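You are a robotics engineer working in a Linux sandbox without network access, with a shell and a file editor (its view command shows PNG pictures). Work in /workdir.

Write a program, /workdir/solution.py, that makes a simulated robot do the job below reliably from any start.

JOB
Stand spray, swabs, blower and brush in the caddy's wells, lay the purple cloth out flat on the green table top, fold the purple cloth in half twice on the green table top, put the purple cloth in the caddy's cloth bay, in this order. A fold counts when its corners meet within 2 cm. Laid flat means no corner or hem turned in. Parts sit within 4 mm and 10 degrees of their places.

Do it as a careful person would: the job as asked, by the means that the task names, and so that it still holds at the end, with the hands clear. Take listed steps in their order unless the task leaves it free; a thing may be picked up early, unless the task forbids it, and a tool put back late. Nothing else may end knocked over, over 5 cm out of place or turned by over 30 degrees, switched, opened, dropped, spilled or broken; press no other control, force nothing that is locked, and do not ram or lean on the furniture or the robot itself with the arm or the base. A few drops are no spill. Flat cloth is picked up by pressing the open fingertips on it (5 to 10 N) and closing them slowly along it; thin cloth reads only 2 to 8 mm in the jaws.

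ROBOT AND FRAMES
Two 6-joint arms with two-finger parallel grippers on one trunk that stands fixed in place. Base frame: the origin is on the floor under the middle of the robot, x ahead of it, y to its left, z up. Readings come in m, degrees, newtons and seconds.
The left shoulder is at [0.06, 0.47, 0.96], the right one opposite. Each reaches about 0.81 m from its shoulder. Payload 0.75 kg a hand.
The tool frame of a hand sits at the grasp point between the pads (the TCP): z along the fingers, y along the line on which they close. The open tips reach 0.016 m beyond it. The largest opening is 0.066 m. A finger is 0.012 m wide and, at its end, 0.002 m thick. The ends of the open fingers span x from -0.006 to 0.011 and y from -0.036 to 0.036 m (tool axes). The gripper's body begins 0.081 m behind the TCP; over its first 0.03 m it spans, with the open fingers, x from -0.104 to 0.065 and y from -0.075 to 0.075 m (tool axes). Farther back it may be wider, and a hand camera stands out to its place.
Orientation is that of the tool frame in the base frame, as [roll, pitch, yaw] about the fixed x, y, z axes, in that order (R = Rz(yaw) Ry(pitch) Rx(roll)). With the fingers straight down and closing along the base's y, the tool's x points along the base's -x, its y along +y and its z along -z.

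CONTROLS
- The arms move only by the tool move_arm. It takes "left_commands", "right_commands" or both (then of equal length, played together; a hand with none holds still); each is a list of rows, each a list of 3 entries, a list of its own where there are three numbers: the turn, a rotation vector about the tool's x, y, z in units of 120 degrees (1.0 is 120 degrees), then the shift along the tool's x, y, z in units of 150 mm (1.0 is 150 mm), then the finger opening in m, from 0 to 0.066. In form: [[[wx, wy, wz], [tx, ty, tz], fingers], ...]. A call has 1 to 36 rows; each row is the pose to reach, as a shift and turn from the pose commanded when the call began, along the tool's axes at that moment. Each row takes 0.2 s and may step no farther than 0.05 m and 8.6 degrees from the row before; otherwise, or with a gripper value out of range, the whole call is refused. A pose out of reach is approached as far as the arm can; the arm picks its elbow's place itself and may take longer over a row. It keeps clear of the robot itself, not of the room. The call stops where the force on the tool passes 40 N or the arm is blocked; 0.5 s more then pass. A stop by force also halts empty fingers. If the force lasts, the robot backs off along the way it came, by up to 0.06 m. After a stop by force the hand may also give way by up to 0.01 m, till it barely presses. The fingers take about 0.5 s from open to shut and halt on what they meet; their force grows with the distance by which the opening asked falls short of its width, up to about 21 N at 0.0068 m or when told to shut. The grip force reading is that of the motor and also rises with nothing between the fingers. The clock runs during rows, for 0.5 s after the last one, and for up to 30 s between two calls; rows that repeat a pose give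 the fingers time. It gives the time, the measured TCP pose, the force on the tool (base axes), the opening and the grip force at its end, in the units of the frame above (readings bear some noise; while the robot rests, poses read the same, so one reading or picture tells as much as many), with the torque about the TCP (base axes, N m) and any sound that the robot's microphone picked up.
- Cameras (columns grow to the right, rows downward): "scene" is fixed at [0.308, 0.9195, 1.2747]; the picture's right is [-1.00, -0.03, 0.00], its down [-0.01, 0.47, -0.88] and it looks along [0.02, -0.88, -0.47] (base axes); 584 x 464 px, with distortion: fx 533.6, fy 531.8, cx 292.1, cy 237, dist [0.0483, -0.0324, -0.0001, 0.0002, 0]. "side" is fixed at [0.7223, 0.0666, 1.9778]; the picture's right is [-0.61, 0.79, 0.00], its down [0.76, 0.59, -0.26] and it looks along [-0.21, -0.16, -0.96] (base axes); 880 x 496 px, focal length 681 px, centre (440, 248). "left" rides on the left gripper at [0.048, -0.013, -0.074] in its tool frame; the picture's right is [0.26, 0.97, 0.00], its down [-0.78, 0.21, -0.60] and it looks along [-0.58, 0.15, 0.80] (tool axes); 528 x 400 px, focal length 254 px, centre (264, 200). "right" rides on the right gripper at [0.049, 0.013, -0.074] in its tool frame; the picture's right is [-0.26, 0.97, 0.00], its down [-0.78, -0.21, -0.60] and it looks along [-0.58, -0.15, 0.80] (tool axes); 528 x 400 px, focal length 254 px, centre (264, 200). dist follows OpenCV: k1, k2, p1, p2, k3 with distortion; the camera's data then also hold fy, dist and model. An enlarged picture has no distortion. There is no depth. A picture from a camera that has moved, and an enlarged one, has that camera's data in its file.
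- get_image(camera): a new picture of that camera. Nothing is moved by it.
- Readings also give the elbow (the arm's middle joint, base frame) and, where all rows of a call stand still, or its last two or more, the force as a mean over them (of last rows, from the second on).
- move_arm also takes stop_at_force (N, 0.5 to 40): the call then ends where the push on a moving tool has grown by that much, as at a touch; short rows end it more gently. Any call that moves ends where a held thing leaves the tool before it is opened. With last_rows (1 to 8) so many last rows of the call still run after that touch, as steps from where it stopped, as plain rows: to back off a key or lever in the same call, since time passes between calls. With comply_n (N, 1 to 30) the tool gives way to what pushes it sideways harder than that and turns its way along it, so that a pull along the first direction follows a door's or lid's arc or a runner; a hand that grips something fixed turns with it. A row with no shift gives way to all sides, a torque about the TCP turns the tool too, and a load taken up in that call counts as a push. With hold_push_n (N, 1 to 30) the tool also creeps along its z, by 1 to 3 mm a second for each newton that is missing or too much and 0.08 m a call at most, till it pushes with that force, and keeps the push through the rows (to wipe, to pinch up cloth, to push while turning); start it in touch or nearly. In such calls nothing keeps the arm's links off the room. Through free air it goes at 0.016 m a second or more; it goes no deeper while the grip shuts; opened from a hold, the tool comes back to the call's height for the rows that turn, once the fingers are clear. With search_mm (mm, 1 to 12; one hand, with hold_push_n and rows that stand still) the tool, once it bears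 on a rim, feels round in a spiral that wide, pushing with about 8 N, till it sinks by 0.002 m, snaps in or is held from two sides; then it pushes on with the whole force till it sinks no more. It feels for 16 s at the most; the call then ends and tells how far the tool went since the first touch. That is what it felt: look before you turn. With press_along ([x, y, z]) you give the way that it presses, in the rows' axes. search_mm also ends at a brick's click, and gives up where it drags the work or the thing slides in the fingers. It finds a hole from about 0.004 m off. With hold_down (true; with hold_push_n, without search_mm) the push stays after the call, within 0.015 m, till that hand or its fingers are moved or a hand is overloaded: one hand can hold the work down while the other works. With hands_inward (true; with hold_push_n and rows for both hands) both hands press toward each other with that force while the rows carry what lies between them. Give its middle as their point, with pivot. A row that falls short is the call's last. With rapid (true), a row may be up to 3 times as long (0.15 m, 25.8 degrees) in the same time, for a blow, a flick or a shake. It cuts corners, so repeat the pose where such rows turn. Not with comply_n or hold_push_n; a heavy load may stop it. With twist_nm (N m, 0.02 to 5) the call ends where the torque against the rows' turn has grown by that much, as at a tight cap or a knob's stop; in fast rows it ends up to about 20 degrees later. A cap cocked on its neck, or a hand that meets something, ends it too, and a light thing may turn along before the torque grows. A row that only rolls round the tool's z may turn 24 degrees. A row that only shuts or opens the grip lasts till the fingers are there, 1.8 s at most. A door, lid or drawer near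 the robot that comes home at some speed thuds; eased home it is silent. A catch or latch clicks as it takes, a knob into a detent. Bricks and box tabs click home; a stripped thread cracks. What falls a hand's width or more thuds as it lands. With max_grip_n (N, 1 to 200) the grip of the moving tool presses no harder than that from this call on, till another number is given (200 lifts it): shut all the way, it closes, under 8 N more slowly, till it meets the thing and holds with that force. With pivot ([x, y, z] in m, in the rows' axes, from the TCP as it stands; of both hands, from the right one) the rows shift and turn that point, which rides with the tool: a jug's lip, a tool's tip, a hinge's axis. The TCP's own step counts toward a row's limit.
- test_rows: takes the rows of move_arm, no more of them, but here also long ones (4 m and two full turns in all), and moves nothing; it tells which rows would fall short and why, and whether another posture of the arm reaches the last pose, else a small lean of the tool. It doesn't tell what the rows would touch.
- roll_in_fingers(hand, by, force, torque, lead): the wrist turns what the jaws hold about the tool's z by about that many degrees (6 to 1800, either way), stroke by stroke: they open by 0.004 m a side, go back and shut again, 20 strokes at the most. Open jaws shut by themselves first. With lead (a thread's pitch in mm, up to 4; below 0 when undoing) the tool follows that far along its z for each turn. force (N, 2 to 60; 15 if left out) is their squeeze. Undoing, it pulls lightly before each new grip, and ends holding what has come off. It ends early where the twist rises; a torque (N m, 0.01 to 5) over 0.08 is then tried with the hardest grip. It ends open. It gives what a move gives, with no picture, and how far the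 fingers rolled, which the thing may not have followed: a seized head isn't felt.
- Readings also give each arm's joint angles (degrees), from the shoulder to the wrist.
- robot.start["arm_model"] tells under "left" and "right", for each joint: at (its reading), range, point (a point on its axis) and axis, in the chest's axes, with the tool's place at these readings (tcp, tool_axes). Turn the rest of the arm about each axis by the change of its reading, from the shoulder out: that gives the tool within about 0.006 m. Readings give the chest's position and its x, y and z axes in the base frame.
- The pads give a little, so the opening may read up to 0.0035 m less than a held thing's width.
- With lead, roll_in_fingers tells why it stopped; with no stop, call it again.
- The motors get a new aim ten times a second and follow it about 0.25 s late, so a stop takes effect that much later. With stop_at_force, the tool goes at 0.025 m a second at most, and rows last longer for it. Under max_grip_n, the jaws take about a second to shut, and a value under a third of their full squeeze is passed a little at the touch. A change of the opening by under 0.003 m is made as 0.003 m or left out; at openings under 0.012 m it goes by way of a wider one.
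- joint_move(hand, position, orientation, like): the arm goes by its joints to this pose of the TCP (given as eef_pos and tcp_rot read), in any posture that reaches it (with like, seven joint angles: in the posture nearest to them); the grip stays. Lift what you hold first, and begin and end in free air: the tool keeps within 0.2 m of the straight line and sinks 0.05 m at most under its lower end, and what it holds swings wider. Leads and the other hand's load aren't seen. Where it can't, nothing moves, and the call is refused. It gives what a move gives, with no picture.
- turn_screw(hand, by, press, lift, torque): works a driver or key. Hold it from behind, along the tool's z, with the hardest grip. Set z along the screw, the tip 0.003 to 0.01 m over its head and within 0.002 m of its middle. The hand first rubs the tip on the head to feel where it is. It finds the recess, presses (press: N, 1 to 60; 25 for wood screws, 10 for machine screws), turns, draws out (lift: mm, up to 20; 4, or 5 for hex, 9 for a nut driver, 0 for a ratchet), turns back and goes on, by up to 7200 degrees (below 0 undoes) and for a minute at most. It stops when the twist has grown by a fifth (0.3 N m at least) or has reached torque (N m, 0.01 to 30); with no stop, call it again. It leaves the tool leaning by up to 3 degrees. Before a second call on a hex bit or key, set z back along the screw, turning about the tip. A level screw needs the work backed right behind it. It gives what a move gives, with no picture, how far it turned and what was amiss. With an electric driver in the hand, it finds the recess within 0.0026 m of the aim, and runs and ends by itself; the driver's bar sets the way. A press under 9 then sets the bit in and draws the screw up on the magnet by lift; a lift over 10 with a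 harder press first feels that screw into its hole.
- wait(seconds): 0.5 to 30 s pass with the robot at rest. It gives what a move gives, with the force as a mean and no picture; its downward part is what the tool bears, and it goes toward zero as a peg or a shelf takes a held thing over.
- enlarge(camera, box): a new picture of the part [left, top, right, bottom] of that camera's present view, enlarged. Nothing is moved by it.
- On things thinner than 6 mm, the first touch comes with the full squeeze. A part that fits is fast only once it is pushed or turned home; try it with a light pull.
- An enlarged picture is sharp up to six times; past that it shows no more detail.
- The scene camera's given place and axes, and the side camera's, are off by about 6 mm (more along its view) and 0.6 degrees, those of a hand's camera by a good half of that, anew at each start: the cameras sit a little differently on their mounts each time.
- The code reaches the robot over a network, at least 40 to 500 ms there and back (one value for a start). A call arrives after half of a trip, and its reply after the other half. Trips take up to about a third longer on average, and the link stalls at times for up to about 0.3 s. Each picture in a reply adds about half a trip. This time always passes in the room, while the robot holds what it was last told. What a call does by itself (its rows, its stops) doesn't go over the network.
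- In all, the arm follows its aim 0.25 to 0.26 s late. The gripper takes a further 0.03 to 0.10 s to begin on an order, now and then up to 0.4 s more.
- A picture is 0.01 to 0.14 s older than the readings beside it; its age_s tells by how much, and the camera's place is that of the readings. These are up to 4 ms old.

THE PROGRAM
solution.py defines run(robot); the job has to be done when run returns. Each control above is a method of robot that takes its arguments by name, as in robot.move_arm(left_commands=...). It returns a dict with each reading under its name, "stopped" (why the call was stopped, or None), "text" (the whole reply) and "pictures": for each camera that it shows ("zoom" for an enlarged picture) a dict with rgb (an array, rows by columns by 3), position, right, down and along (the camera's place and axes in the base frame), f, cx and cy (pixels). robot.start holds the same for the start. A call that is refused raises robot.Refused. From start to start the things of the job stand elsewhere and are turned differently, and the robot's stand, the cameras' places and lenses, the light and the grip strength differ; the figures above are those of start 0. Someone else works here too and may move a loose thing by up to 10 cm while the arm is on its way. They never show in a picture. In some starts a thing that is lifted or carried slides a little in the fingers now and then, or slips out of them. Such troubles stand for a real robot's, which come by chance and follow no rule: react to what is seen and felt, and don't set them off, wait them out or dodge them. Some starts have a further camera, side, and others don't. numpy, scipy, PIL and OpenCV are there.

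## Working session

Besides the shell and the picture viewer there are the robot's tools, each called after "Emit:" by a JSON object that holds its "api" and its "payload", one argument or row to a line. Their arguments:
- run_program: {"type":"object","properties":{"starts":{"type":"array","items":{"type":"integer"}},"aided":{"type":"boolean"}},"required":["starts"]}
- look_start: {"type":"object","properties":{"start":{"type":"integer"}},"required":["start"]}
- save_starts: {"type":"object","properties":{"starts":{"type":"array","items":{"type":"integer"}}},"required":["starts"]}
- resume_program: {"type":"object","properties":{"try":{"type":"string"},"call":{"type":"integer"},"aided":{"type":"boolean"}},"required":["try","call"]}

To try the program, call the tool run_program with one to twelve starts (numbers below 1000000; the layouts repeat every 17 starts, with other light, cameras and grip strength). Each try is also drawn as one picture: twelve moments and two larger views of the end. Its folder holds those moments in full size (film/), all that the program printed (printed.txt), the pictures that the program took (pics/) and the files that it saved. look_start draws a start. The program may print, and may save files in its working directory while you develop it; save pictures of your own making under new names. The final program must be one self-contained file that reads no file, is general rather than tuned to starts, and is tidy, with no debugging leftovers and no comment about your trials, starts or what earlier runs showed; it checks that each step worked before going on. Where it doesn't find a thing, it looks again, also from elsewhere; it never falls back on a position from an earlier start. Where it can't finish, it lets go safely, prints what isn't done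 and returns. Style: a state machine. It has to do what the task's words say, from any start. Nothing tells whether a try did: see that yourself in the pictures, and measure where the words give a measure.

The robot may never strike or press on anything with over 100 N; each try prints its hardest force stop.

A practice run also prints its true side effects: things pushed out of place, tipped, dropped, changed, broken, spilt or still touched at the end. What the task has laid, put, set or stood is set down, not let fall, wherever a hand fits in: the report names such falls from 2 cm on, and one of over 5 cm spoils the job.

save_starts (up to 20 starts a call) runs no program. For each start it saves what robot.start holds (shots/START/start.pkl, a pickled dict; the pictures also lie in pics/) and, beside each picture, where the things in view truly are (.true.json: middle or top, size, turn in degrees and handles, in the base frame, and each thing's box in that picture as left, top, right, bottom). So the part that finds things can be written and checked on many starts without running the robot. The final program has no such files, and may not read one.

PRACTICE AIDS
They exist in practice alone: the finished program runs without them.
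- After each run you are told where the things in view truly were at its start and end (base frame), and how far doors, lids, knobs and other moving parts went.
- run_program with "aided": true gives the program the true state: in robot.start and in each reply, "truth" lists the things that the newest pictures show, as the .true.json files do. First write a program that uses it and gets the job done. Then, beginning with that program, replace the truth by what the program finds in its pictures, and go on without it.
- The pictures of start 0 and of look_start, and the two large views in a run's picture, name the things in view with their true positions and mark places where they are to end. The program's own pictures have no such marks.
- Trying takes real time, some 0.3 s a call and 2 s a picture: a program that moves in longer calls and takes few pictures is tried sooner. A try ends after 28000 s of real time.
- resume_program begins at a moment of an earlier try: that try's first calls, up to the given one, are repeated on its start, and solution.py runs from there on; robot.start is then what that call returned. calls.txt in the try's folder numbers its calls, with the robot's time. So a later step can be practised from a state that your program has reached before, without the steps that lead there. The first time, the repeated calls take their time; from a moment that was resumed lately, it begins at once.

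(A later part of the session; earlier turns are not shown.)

```bash
cd /workdir; for s in 12 8 2; do echo == $s; tail -n +6 runs/024_start$s/printed.txt | cut -c1-170; done
```

```text
== 12
   notice spray 0.56 [ 0 -1  0] | swabs 0.34 [ 0 -1  0] | blower 0.23 [0 0 0]
   notice spray 0.70 [0 0 0] | blower 0.57 [0 0 0] | brush 0.30 [ 1 -1  0]
spray call 43 t 72.2
   grasp yaw -45 lean 10
   notice spray 0.59 [ 0 -1  0] | swabs 0.57 [-1 -2  0] | blower 0.51 [ 0 -1  0] | brush 0.38 [0 0 0]
   around (np.float64(0.36), array([ 1.4, -0.4, -1.5]))
   held 0.45 [ 0.4  0.6 -2.4] [-0.157 -0.005 -0.988] 0.0327
TROUBLE the spray cannot be stood there {'name': 'blue spray bottle', 'centre': [0.26, 0.269, 0.79], 'size': [0.034, 0.034, 0.1], 'yaw': -91.0, 'tilt': 0, 'foot_top_z': [
spray call 50 t 85.1
   notice spray 0.58 [0 0 0] | swabs 0.33 [ 0 -1  0] | blower 0.23 [0 0 0]
   grasp yaw -45 lean 10
   notice spray 0.62 [0 0 0] | swabs 0.56 [-1 -2  0] | blower 0.52 [ 0 -1  0] | brush 0.42 [0 0 0]
   around (np.float64(0.35), array([ 0.5,  0.5, -0.8]))
   held 0.45 [ 1.2  0.6 -1.3] [-0.159 -0.006 -0.987] 0.0327
   held 0.49 [ 1.1  0.6 -1.2] [-0.161 -0.004 -0.987] 0.0327
   held 0.42 [ 1.4  0.6 -0.8] [-0.164 -0.003 -0.986] 0.0327
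   seat True [-5.3  1.5 31.9] 0.9 true [-4  2 31] 1
   held 0.42 [ 1.5  0.5 -0.9] [-0.16  -0.004 -0.987] 0.0327
   seat True [3.2 0.5 7.4] 0.4 true [3 1 7] 1
   held 0.46 [ 1.4  0.6 -0.8] [-0.162 -0.004 -0.987] 0.0327
   seat True [ 0.6 -0.4  3.6] 0.2 true [ 1 -1  3] 1
   pressed [  0.9  -0.1 -21.8] -18.2 true [  1  -1 -18] 0
   seated? 0.51 [ 0.  -0.4  1.7] 0.3 true [  1  -1 -18] 0
swabs call 71 t 121.4
   grasp yaw -16 lean 10
   notice swabs 0.34 [ 0 -2  0] | blower 0.47 [ 1 -2  0]
   around None
MOVED
   notice swabs 0.38 [-1 -1  0] | blower 0.46 [ 1 -2  0]
swabs call 78 t 133.2
   grasp yaw -16 lean 10
   notice swabs 0.35 [ 0 -1  0] | blower 0.42 [ 1 -2  0]
   around None
MOVED
   notice swabs 0.38 [-1 -1  0] | blower 0.44 [ 0 -1  0]
swabs call 85 t 144.6
   grasp yaw -16 lean 10
   notice swabs 0.38 [ 0 -1  0] | blower 0.34 [ 1 -2  0]
   around None
MOVED
   notice swabs 0.35 [-1 -1  0] | blower 0.39 [ 1 -2  0]
swabs call 92 t 155.9
   grasp yaw -16 lean 10
   notice swabs 0.36 [ 0 -1  0] | blower 0.44 [ 1 -2  0]
   around (np.float64(0.2), array([ 1. , -1.6, -0.5]))
   held 0.28 [ 2.1  0.7 -0.9] [-0.144  0.002 -0.99 ] 0.0422
   held 0.29 [ 2.2  0.7 -0.9] [-0.143  0.003 -0.99 ] 0.0422
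   held 0.32 [ 2.2  0.6 -0.9] [-0.146  0.001 -0.989] 0.0422
   seat False [-3.2  2.7 32. ] 0.9 true [-2  3 32] 2
   held 0.29 [ 2.   0.7 -0.4] [-0.15   0.    -0.989] 0.0422
   seat True [ 2.9 -0.2  6.5] 0.3 true [ 3 -1  7] 1
   held 0.29 [ 2.2  0.6 -0.9] [-0.147  0.001 -0.989] 0.0422
   seat False [-1.2  1.1  4. ] 0.2 true [0 1 4] 2
   held 0.31 [ 2.   0.6 -0.4] [-0.15  -0.    -0.989] 0.0422
   seat False [-0.8  0.4  2.9] 0.3 true [0 1 3] 2
   pressed [  1.7  -0.5 -20.8] -17.9 true [  1  -1 -18] 1
   seated? 0.43 [ 0.4 -0.3 -0.1] 4.3 true [  1   1 -18] 0
blower call 113 t 192.7
   grasp yaw -19 lean 10
   notice blower 0.55 [0 0 0]
   around (np.float64(0.38), array([ 3.3,  0.6, -1.5]))
   held 0.6 [ 3.6  0.6 -2.3] [-0.166 -0.005 -0.986] 0.0449
TROUBLE the blower cannot be stood there {'name': 'red dust blower', 'centre': [0.296, 0.2, 0.794], 'size': [0.049, 0.047, 0.108], 'yaw': 79.0, 'tilt': 1, 'foot_top_z': [
blower call 120 t 205.2
   notice blower 0.47 [ 0 -2  0]
   grasp yaw -18 lean 10
   notice blower 0.58 [ 0 -1  0]
   around (np.float64(0.39), array([ 0. ,  1.5, -0.8]))
   held 0.59 [ 1.8  0.6 -2.2] [-0.147 -0.003 -0.989] 0.0449
TROUBLE the blower cannot be stood there {'name': 'red dust blower', 'centre': [0.296, 0.202, 0.794], 'size': [0.049, 0.047, 0.108], 'yaw': 79.0, 'tilt': 0, 'foot_top_z':
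blower call 130 t 220.7
   notice blower 0.53 [ 1 -1  0]
   grasp yaw -18 lean 10
   notice blower 0.63 [ 0 -1  0]
   around (np.float64(0.33), array([-0.6,  1.3, -0.9]))
   held 0.57 [ 2.   0.6 -2.4] [-0.146 -0.004 -0.989] 0.0446
TROUBLE the blower cannot be stood there {'name': 'red dust blower', 'centre': [0.297, 0.204, 0.794], 'size': [0.049, 0.047, 0.108], 'yaw': 80.0, 'tilt': 0, 'foot_top_z':
blower call 140 t 236.4
   notice blower 0.44 [ 1 -2  0]
   grasp yaw -33 lean 10
   notice blower 0.62 [ 1 -1  0] | brush 0.47 [0 0 0]
   around (np.float64(0.35), array([-2. ,  0. , -1.3]))
   held 0.57 [ 3.1  0.3 -1.2] [-0.149 -0.    -0.989] 0.0446
   held 0.64 [ 3.1  0.3 -1.2] [-0.149 -0.001 -0.989] 0.0446
   held 0.63 [ 3.1  0.3 -1.2] [-0.151 -0.001 -0.989] 0.0442
   seat True [-3.6  0.3 35.2] 0.5 true [-2  1 34] 2
   held 0.66 [ 3.1  0.3 -1.2] [-0.151 -0.001 -0.989] 0.0442
   seat True [ 3.7 -0.3  6.5] 0.2 true [ 4 -1  5] 1
   held 0.62 [ 3.1  0.3 -1.2] [-0.151 -0.001 -0.989] 0.0442
   seat False [-0.1  0.4  3.4] 0.2 true [1 1 2] 1
   pressed [  0.4  -0.1 -18.5] -15.1 true [  1   1 -16] 1
   seated? 0.65 [-1.6  0.4  2.4] 0.9 true [  0   1 -18] 0
brush call 162 t 272.2
   grasp yaw -54 lean 10
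   notice brush 0.35 [1 0 0]
   around (np.float64(0.39), array([-2.4, -1.9, -2.6]))
   held 0.4 [3.2 0.6 0.3] [-0.152  0.004 -0.988] 0.0205
   held 0.47 [3.3 0.6 0. ] [-0.151  0.001 -0.989] 0.0205
   held 0.43 [ 3.6  0.4 -0.4] [-0.151 -0.003 -0.989] 0.0205
   seat True [-1.7  0.4 36.1] 0.3 true [-1  1 35] 1
   held 0.44 [ 3.7  0.4 -0.5] [-0.149 -0.003 -0.989] 0.0205
   seat True [ 3.6 -0.6  7.2] 0.4 true [ 4 -1  7] 1
   held 0.44 [ 3.6  0.5 -0.4] [-0.15  -0.004 -0.989] 0.0205
   seat True [ 0.9 -0.1  3.7] 0.3 true [ 1 -1  3] 1
   held 0.42 [ 3.6  0.5 -0.4] [-0.15  -0.004 -0.989] 0.0205
   seat True [-1.9  1.2  3.7] 0.4 true [-1  1  3] 2
   held 0.42 [ 3.6  0.5 -0.4] [-0.15  -0.004 -0.989] 0.0205
   seat True [ 0.7 -0.   3.5] 0.2 true [ 1 -1  3] 1
   pressed [  1.3  -0.7 -17.2] -13.7 true [  2  -1 -14] 1
   held 0.31 [ 3.3  0.6 -0.6] [-0.137 -0.008 -0.991] 0.0205
   seat True [  2.9  -0.5 -12.9] 0.7 true [  2  -1 -14] 1
   pressed [ 0.4 -0.  -4.4] -17.3 true [  1  -1 -18] 1
   seated? 0.38 [ 0.7 -0.3  0.4] 1.3 true [  0  -1 -18] 0
done call 189 t 321.8
== 8
   notice spray 0.49 [1 0 0] | swabs 0.37 [0 1 0] | blower 0.39 [1 0 0]
   notice spray 0.45 [1 1 0] | swabs 0.35 [0 0 0] | blower 0.51 [1 0 0]
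   notice 
   notice swabs 0.42 [ 0 -4  0] | brush 0.36 [2 0 0]
spray call 48 t 73.8
   grasp yaw -52 lean 10
   notice spray 0.52 [2 1 0] | blower 0.43 [1 0 0]
   around (np.float64(0.33), array([-3.4,  0. , -2.7]))
   held 0.37 [ 3.7 -0.3 -0.9] [-0.152 -0.01  -0.988] 0.0327
   held 0.43 [ 3.7 -0.3 -0.9] [-0.152 -0.01  -0.988] 0.0327
   held 0.47 [ 4.  -0.4 -1. ] [-0.156 -0.008 -0.988] 0.0327
   seat True [-6.4  0.3 26.5] 1.5 true [-6 -1 26] 2
   held 0.45 [ 4.  -0.4 -1. ] [-0.156 -0.008 -0.988] 0.0327
   seat True [ 2.9  1.1 10.3] 0.7 true [ 2  2 10] 0
   held 0.47 [ 4.  -0.4 -1. ] [-0.156 -0.008 -0.988] 0.0327
   seat True [-0.2 -0.1  3.3] 0.1 true [-1 -1  3] 0
   pressed [  1.4  -0.2 -21.4] -18.1 true [  0  -1 -18] 0
   seated? 0.45 [-0.7 -0.4  2.8] 0.9 true [  0  -1 -18] 0
swabs call 69 t 106.8
   grasp yaw -53 lean 10
   notice swabs 0.43 [0 1 0] | brush 0.25 [0 1 0]
   around (np.float64(0.27), array([-4.1, -2.3, -2.5]))
   held 0.4 [ 3.7 -0.4 -1.2] [-0.143 -0.006 -0.99 ] 0.0422
   held 0.4 [ 3.7 -0.5 -1.2] [-0.143 -0.008 -0.99 ] 0.0422
   held 0.46 [ 5.3 -0.5  4.5] [-0.124 -0.006 -0.992] 0.042
   seat True [-1.4 -0.1 27.1] 0.6 true [-2 -1 27] 1
   held 0.47 [ 5.3 -0.5  4.5] [-0.125 -0.005 -0.992] 0.042
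   seat True [0.5 1.7 5.5] 0.3 true [1 2 5] 1
   held 0.46 [ 5.3 -0.4  4.6] [-0.125 -0.006 -0.992] 0.042
   seat True [ 2.7 -0.   5.5] 0.4 true [ 3 -1  6] 1
   held 0.48 [ 5.2 -0.5  4.6] [-0.124 -0.005 -0.992] 0.042
   seat True [-0.4  1.1  0.8] 0.1 true [0 1 1] 1
   held 0.48 [ 5.2 -0.4  4.6] [-0.123 -0.006 -0.992] 0.042
   seat True [-4.  -0.7  0.4] 0.5 true [-4 -2  0] 2
   held 0.49 [ 5.3 -0.5  4.5] [-0.126 -0.006 -0.992] 0.042
   seat True [-0.3  0.1  4.9] 0.3 true [ 0 -1  5] 2
   pressed [ 3.5 -1.  -5.9] -1.0 true [ 2 -1 -1] 1
   held 0.46 [ 5.2 -0.4  4.6] [-0.123 -0.006 -0.992] 0.042
   seat True [-3.4  1.  -0.6] 1.3 true [-3  1 -1] 3
   held 0.48 [ 5.3 -0.5  4.6] [-0.125 -0.006 -0.992] 0.042
   seat True [ 0.1 -3.3 11. ] 0.7 true [-1 -4 11] 1
   held 0.47 [ 5.3 -0.5  4.6] [-0.125 -0.006 -0.992] 0.042
   seat True [-0.4 -2.9  9.3] 0.7 true [-1 -3  9] 1
   held 0.47 [ 5.3 -0.5  4.6] [-0.125 -0.006 -0.992] 0.042
   seat True [-2.2 -1.3  4.9] 0.2 true [-3 -2  5] 1
   held 0.48 [ 5.3 -0.5  4.6] [-0.125 -0.006 -0.992] 0.042
   seat True [ 1.3 -2.   6.3] 0.3 true [ 0 -2  6] 1
   held 0.49 [ 5.3 -0.5  4.5] [-0.126 -0.006 -0.992] 0.042
   seat True [-0.4  0.3  3.3] 0.1 true [-1  1  4] 1
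   pressed [  1.7  -0.8 -21.6] -18.3 true [  1  -1 -18] 1
   seated? 0.45 [ 1.5 -0.8 -0.5] 4.9 true [  0  -1 -18] 0
blower call 108 t 165.9
   grasp yaw -26 lean 10
   notice blower 0.46 [1 0 0]
   around (np.float64(0.38), array([-1.8,  1.9, -1.6]))
   held 0.53 [ 2.5 -0.6 -1.4] [-0.149 -0.023 -0.989] 0.0433
TROUBLE the blower cannot be stood there {'name': 'red dust blower', 'centre': [0.387, 0.305, 0.794], 'size': [0.049, 0.047, 0.108], 'yaw': 48.0, 'tilt': 1, 'foot_top_z':
blower call 116 t 179.1
   notice blower 0.36 [1 1 0]
   grasp yaw -27 lean 10
   notice blower 0.47 [1 1 0]
   around (np.float64(0.46), array([ 0.2, -0.8,  2.2]))
   held 0.48 [-0.8 -0.5 -2.2] [-0.165 -0.008 -0.986] 0.0429
TROUBLE the blower cannot be stood there {'name': 'red dust blower', 'centre': [0.389, 0.306, 0.794], 'size': [0.049, 0.047, 0.108], 'yaw': 47.0, 'tilt': 1, 'foot_top_z':
blower call 126 t 192.5
   notice blower 0.43 [1 0 0]
   grasp yaw -27 lean 10
   notice blower 0.47 [1 0 0]
   around (np.float64(0.41), array([-1.6, -0.4,  0.2]))
   held 0.52 [-1.2 -0.5 -2.8] [-0.143  0.002 -0.99 ] 0.0428
TROUBLE the blower cannot be stood there {'name': 'red dust blower', 'centre': [0.383, 0.308, 0.794], 'size': [0.049, 0.047, 0.108], 'yaw': 47.0, 'tilt': 0, 'foot_top_z':
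blower call 136 t 206.2
   notice blower 0.43 [1 1 0]
   grasp yaw -27 lean 10
   notice blower 0.42 [1 1 0]
   around (np.float64(0.42), array([-2.3,  1.3, -1.9]))
   held 0.47 [ 4.1 -0.6 -0.7] [-0.148 -0.005 -0.989] 0.0436
   held 0.53 [ 4.1 -0.6 -0.7] [-0.148 -0.005 -0.989] 0.0436
   held 0.58 [ 4.1 -0.6 -0.7] [-0.148 -0.005 -0.989] 0.0436
   seat True [-5.7  0.3 34. ] 0.7 true [-6 -1 33] 2
   held 0.62 [ 4.4 -0.5 -0.7] [-0.152 -0.006 -0.988] 0.0435
   seat True [1.9 0.3 6.8] 0.2 true [ 2 -1  6] 1
   held 0.56 [ 4.5 -0.5 -0.9] [-0.152 -0.006 -0.988] 0.0435
   seat True [ 1.  -0.9  3.7] 0.3 true [ 1 -2  3] 1
   held 0.58 [ 4.4 -0.5 -0.8] [-0.153 -0.006 -0.988] 0.0435
   seat True [0.4 0.4 3.3] 0.0 true [ 0 -1  2] 1
   pressed [  1.   -0.6 -20.5] -17.2 true [  1  -1 -18] 0
   seated? 0.56 [-0.  -0.2  2.9] 0.7 true [  1  -1 -18] 0
brush call 160 t 239.4
   grasp yaw -58 lean 38
   notice brush 0.33 [ 0 -1  0]
   around (np.float64(0.24), array([-3.3, -1.9, -3. ]))
   held 0.33 [ 2.8 -0.2  0.9] [-0.603 -0.003 -0.798] 0.0198
   held 0.31 [ 7.3 -0.1  4.1] [-0.532 -0.007 -0.847] 0.0192
   held 0.35 [ 8.2 -0.2  2.9] [-0.532 -0.009 -0.846] 0.0192
   seat True [-5.8 -0.2 29.5] 4.7 true [-11   2  29] 4
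   held 0.37 [ 9.3 -0.5  2.3] [-0.566 -0.002 -0.824] 0.0192
   seat True [-0.1  2.5  4.1] 3.0 true [2 2 4] 2
   held 0.37 [ 8.1 -0.2  3. ] [-0.527 -0.01  -0.85 ] 0.0192
   seat False [ 9.7 -3.3  8.7] 3.6 true [ 5 -3  8] 2
   held 0.37 [ 8.  -0.2  3. ] [-0.524 -0.011 -0.852] 0.0192
   seat True [-4.5  0.9 -0.1] 0.2 true [-6  1  0] 2
   held 0.4 [ 9.4 -0.4  3.2] [-0.572 -0.    -0.82 ] 0.0192
   seat True [-2.8  2.4  3.8] 3.4 true [-1  1  5] 2
   held 0.36 [ 8.1 -0.2  2.9] [-0.527 -0.01  -0.85 ] 0.0192
   seat True [ 5.5 -3.4  8.6] 3.4 true [ 1 -4  8] 2
   held 0.37 [ 7.8 -0.1  3.8] [-0.53  -0.011 -0.848] 0.0192
   seat True [-3.8  2.1 -0.2] 0.7 true [-6  2  0] 2
   held 0.41 [ 8.8 -0.4  3.3] [-0.555 -0.005 -0.832] 0.0192
   seat True [-2.4  0.7  2.4] 1.7 true [-2 -1  3] 1
   held 0.35 [ 8.2 -0.2  2.9] [-0.531 -0.009 -0.847] 0.0192
   seat True [ 5.7 -3.   9.6] 2.3 true [ 2 -3  9] 1
   held 0.36 [ 7.9 -0.2  3. ] [-0.53  -0.01  -0.848] 0.0191
   seat True [-3.1  2.   1.4] 0.6 true [-4  2  1] 2
   held 0.39 [ 8.3 -0.3  2.8] [-0.536 -0.007 -0.844] 0.0191
   seat True [-1.6  1.8  2.2] 0.7 true [-2  1  2] 1
   held 0.38 [ 9.3 -0.5  2.4] [-0.555 -0.003 -0.832] 0.0191
   seat True [-1.6 -2.4  7.9] 0.9 true [-1 -4  8] 0
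   held 0.34 [ 8.2 -0.2  2.9] [-0.531 -0.008 -0.847] 0.0191
   seat True [ 4.6 -1.   4.3] 1.9 true [ 1 -1  4] 1
   held 0.35 [ 7.8 -0.1  3.7] [-0.53  -0.011 -0.848] 0.0191
   seat True [-2.4  1.7 -0.2] 0.4 true [-5  1  0] 1
TROUBLE the brush did not go into its well {'name': 'dusting brush', 'centre': [0.467, 0.274, 0.821], 'size': [0.029, 0.028, 0.106], 'yaw': -1.0, 'tilt': 1, 'foot_top_z':
brush call 199 t 297.3
   notice brush 0.20 [ -4   0 -11]
NO GRASP
done call 202 t 301.9
== 2
   notice swabs 0.48 [-1  1  0] | blower 0.42 [0 0 0] | brush 0.30 [ 1 -3  0]
   notice swabs 0.49 [0 0 0] | blower 0.46 [0 0 0]
   notice spray 0.55 [ 0 -2  0] | brush 0.21 [ 1 -2  0]
spray call 45 t 57.0
   grasp yaw -43 lean 20
   notice spray 0.50 [ 0 -1  0] | brush 0.32 [ 1 -1  0]
   around (np.float64(0.31), array([-4.8, -1.9, -2.8]))
   held 0.24 [ 4.2  0.4 -1.6] [-0.321  0.003 -0.947] 0.0325
   held 0.38 [6.2 0.1 3.6] [-0.344 -0.026 -0.938] 0.0342
   held 0.27 [7.3 0.3 3.7] [-0.351 -0.003 -0.936] 0.0323
   seat True [-7.3  1.4 24.1] 2.7 true [-5  2 24] 3
   held 0.26 [6.9 0.3 3.8] [-0.361 -0.002 -0.933] 0.0323
   seat True [3.5 0.7 8.9] 0.1 true [3 1 9] 0
   held 0.26 [7.2 0.4 3.7] [-0.353 -0.003 -0.936] 0.0323
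   seat True [ 0.8 -0.6  4. ] 0.5 true [ 0 -1  4] 0
   held 0.3 [7.7 0.2 3.1] [-0.335 -0.012 -0.942] 0.0323
   seat True [-2.8  1.2  1.5] 0.8 true [-3  1  1] 1
   held 0.28 [7.5 0.3 3.5] [-0.346 -0.005 -0.938] 0.0323
   seat True [-0.6 -0.6  4.6] 0.7 true [ 0 -1  5] 2
   pressed [  4.2  -0.3 -22.6] -18.0 true [  3  -1 -18] 1
   seated? 0.42 [ 0.2 -0.6  1.3] 0.3 true [  2  -1 -18] 0
swabs call 69 t 89.3
   grasp yaw -47 lean 10
   notice swabs 0.57 [ 0 -2  0] | blower 0.64 [ 0 -1  0] | brush 0.25 [ 2 -2  0]
   around (np.float64(0.23), array([-73.7, -42.6,   8.3]))
MOVED
   notice swabs 0.55 [ 1 -1  0] | blower 0.43 [ 0 -1  0] | brush 0.20 [ 3 -4  0]
swabs call 76 t 99.2
   grasp yaw -37 lean 10
   notice swabs 0.50 [ 1 -1  0] | brush 0.28 [ 2 -2  0]
   around (np.float64(0.24), array([-4.2, -0.7, -4.6]))
   held 0.43 [3.5 0.3 0.3] [-0.141  0.    -0.99 ] 0.0426
   held 0.43 [3.5 0.3 0.3] [-0.141  0.    -0.99 ] 0.0426
   held 0.36 [3.7 0.2 0.3] [-0.14 -0.   -0.99] 0.0426
   seat True [-6.8  3.2 32.6] 0.5 true [-5  3 33] 2
   held 0.36 [3.8 0.3 0.2] [-0.141 -0.001 -0.99 ] 0.0426
   seat True [1.3 0.9 3.8] 0.4 true [3 1 4] 2
   held 0.39 [3.8 0.2 0.2] [-0.141 -0.001 -0.99 ] 0.0426
   seat True [ 0.5 -0.4  0.3] 0.2 true [ 2 -1  1] 2
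   pressed [ 1.4 -0.4 -7.1] -6.8 true [ 3 -1 -5] 1
   held 0.32 [3.3 0.6 0.4] [-0.131 -0.011 -0.991] 0.0426
   seat True [ 2.9  0.2 -5.9] 1.3 true [ 3 -1 -5] 1
   pressed [  1.4  -0.2 -12.3] -18.3 true [  1   0 -18] 1
   seated? 0.49 [ 1.5 -0.2  0.2] 5.5 true [  1   0 -18] 0
blower call 98 t 131.1
   grasp yaw -32 lean 10
   notice blower 0.54 [-1 -3  0]
   around (np.float64(0.39), array([-1.9,  0.3, -2.5]))
   held 0.46 [-0.4  0.2 -2.1] [-0.141  0.001 -0.99 ] 0.045
TROUBLE the blower cannot be stood there {'name': 'red dust blower', 'centre': [0.392, 0.261, 0.794], 'size': [0.049, 0.047, 0.108], 'yaw': -163.0, 'tilt': 0, 'foot_top_z
blower call 106 t 141.4
   notice blower 0.39 [ 0 -2  0] | brush 0.26 [ 4 -4  0]
   grasp yaw -32 lean 10
   notice blower 0.54 [ 0 -2  0]
   around (np.float64(0.38), array([-2.9, -0.6, -2.4]))
   held 0.5 [ 3.1  0.2 -1.2] [-0.147  0.002 -0.989] 0.0453
   held 0.5 [ 3.1  0.2 -1.2] [-0.147  0.002 -0.989] 0.0453
   held 0.54 [ 3.1  0.2 -1.1] [-0.15   0.001 -0.989] 0.0453
   seat True [-4.6  1.1 33.4] 0.7 true [-4  1 33] 2
   held 0.52 [ 3.1  0.2 -1. ] [-0.154  0.002 -0.988] 0.0453
   seat True [2.6 1.6 7.1] 0.3 true [3 1 7] 1
   held 0.56 [ 3.2  0.2 -1.1] [-0.154  0.001 -0.988] 0.0453
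   seat True [ 0.6 -1.2  3.1] 0.3 true [ 0 -2  3] 1
   held 0.59 [ 3.2  0.2 -1.1] [-0.154  0.001 -0.988] 0.0453
   seat True [-0.7 -0.2  2.9] 0.2 true [-1 -1  2] 1
   pressed [  2.2  -0.1 -20.5] -17.7 true [  1  -1 -18] 1
   seated? 0.63 [-0.1 -0.5  2.2] 0.9 true [  0  -1 -18] 0
brush call 130 t 172.1
   grasp yaw -52 lean 30
   notice brush 0.32 [ 4 -3  0]
   around (np.float64(0.33), array([-3.3,  0.7, -3.5]))
   held 0.35 [ 5.9  0.4 -0.7] [-0.476 -0.004 -0.88 ] 0.0195
   held 0.16 [20.7  2.1 36.7] [-0.33  -0.025 -0.944] 0.0158
   held 0.16 [14.7  1.4 25.6] [-0.207  0.008 -0.978] 0.0158
   seat False [13.8 -6.6  8.9] 16.2 true [-43 -98  10] 22
   held 0.47 [19.3 -0.8 20.4] [-0.117  0.026 -0.993] 0.0158
   seat False [-1.7 -3.4  9.3] 5.3 true [-41 -98  10] 6
   held 0.48 [19.4 -0.8 20.3] [-0.12   0.027 -0.992] 0.0158
   seat False [ 1.4 -0.7  4.1] 0.0 true [-33 -98   5] 0
   held 0.43 [19.5 -0.9 20.1] [-0.108  0.018 -0.994] 0.0158
   seat False [ 3.2 -0.   4.5] 1.0 true [-33 -98   5] 1
   held 0.41 [19.5 -1.  18.7] [-0.107  0.015 -0.994] 0.0158
   seat False [-1.3  0.8  5.3] 0.4 true [-36 -97   5] 0
   held 0.44 [19.3 -0.8 19.9] [-0.109  0.017 -0.994] 0.0158
   seat False [-1.3  0.1  3.2] 0.2 true [-36 -97   4] 1
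   held 0.43 [19.4 -0.8 19.8] [-0.108  0.016 -0.994] 0.0158
   seat False [0.3 1.9 3.4] 0.4 true [-34 -96   4] 1
   held 0.44 [20.7 -0.6 19.8] [-0.138  0.015 -0.99 ] 0.0158
   seat False [-1.3 -0.3  2.8] 1.3 true [-35 -98   4] 1
   pressed [ 1.2 -0.6 -0. ] 2.7 true [-35 -99   4] 2
   held 0.45 [20.5 -0.2 19.8] [-0.139  0.016 -0.99 ] 0.0158
   seat False [-8.5  1.9  9.9] 2.7 true [-41 -96  11] 2
   held 0.43 [20.6 -0.3 19.6] [-0.128  0.008 -0.992] 0.0157
   seat False [ 5.9 -0.2 14.2] 1.7 true [-30 -97  15] 1
   held 0.45 [20.5 -0.2 19.9] [-0.14   0.015 -0.99 ] 0.0157
   seat False [ 1.2 -1.4  7.5] 0.3 true [-34 -99   9] 0
   held 0.46 [20.5 -0.1 19.9] [-0.139  0.014 -0.99 ] 0.0157
   seat False [ 0.7 -0.4  4.8] 0.0 true [-34 -98   6] 0
   !! move_arm stopped in row 3 (left hand): it sank and bears again, or is held from two sides; the commanded pose is now th []
   pressed [  4.   -8.9 -26. ] -21.2 true [ -32 -106  -18] 2
   seated? 0.0 [0. 0. 0.] 0.0 true [ -33 -105  -18] 0
NOT SEATED
```

```bash
cd /workdir; ls; wc -l src/*.py exp/*.py
```

```text
build.py
dev
exp
pics
runs
shots
solution.py
src
start0
   400 src/a_core.py
   217 src/b_caddy.py
   257 src/b_things.py
   173 src/c_survey.py
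   246 src/d_stock.py
   105 src/dev.py
   114 src/e_clothsight.py
    57 exp/common.py
     5 exp/e1.py
     4 exp/e10.py
    15 exp/e11.py
    13 exp/e12.py
    10 exp/e13.py
    14 exp/e2.py
    11 exp/e3.py
    17 exp/e4.py
     8 exp/e5.py
    12 exp/e5lib.py
     9 exp/e6.py
    16 exp/e7.py
    16 exp/e8.py
     9 exp/e9.py
    50 exp/i1.py
    18 exp/i2.py
    69 exp/two.py
  1865 total
```

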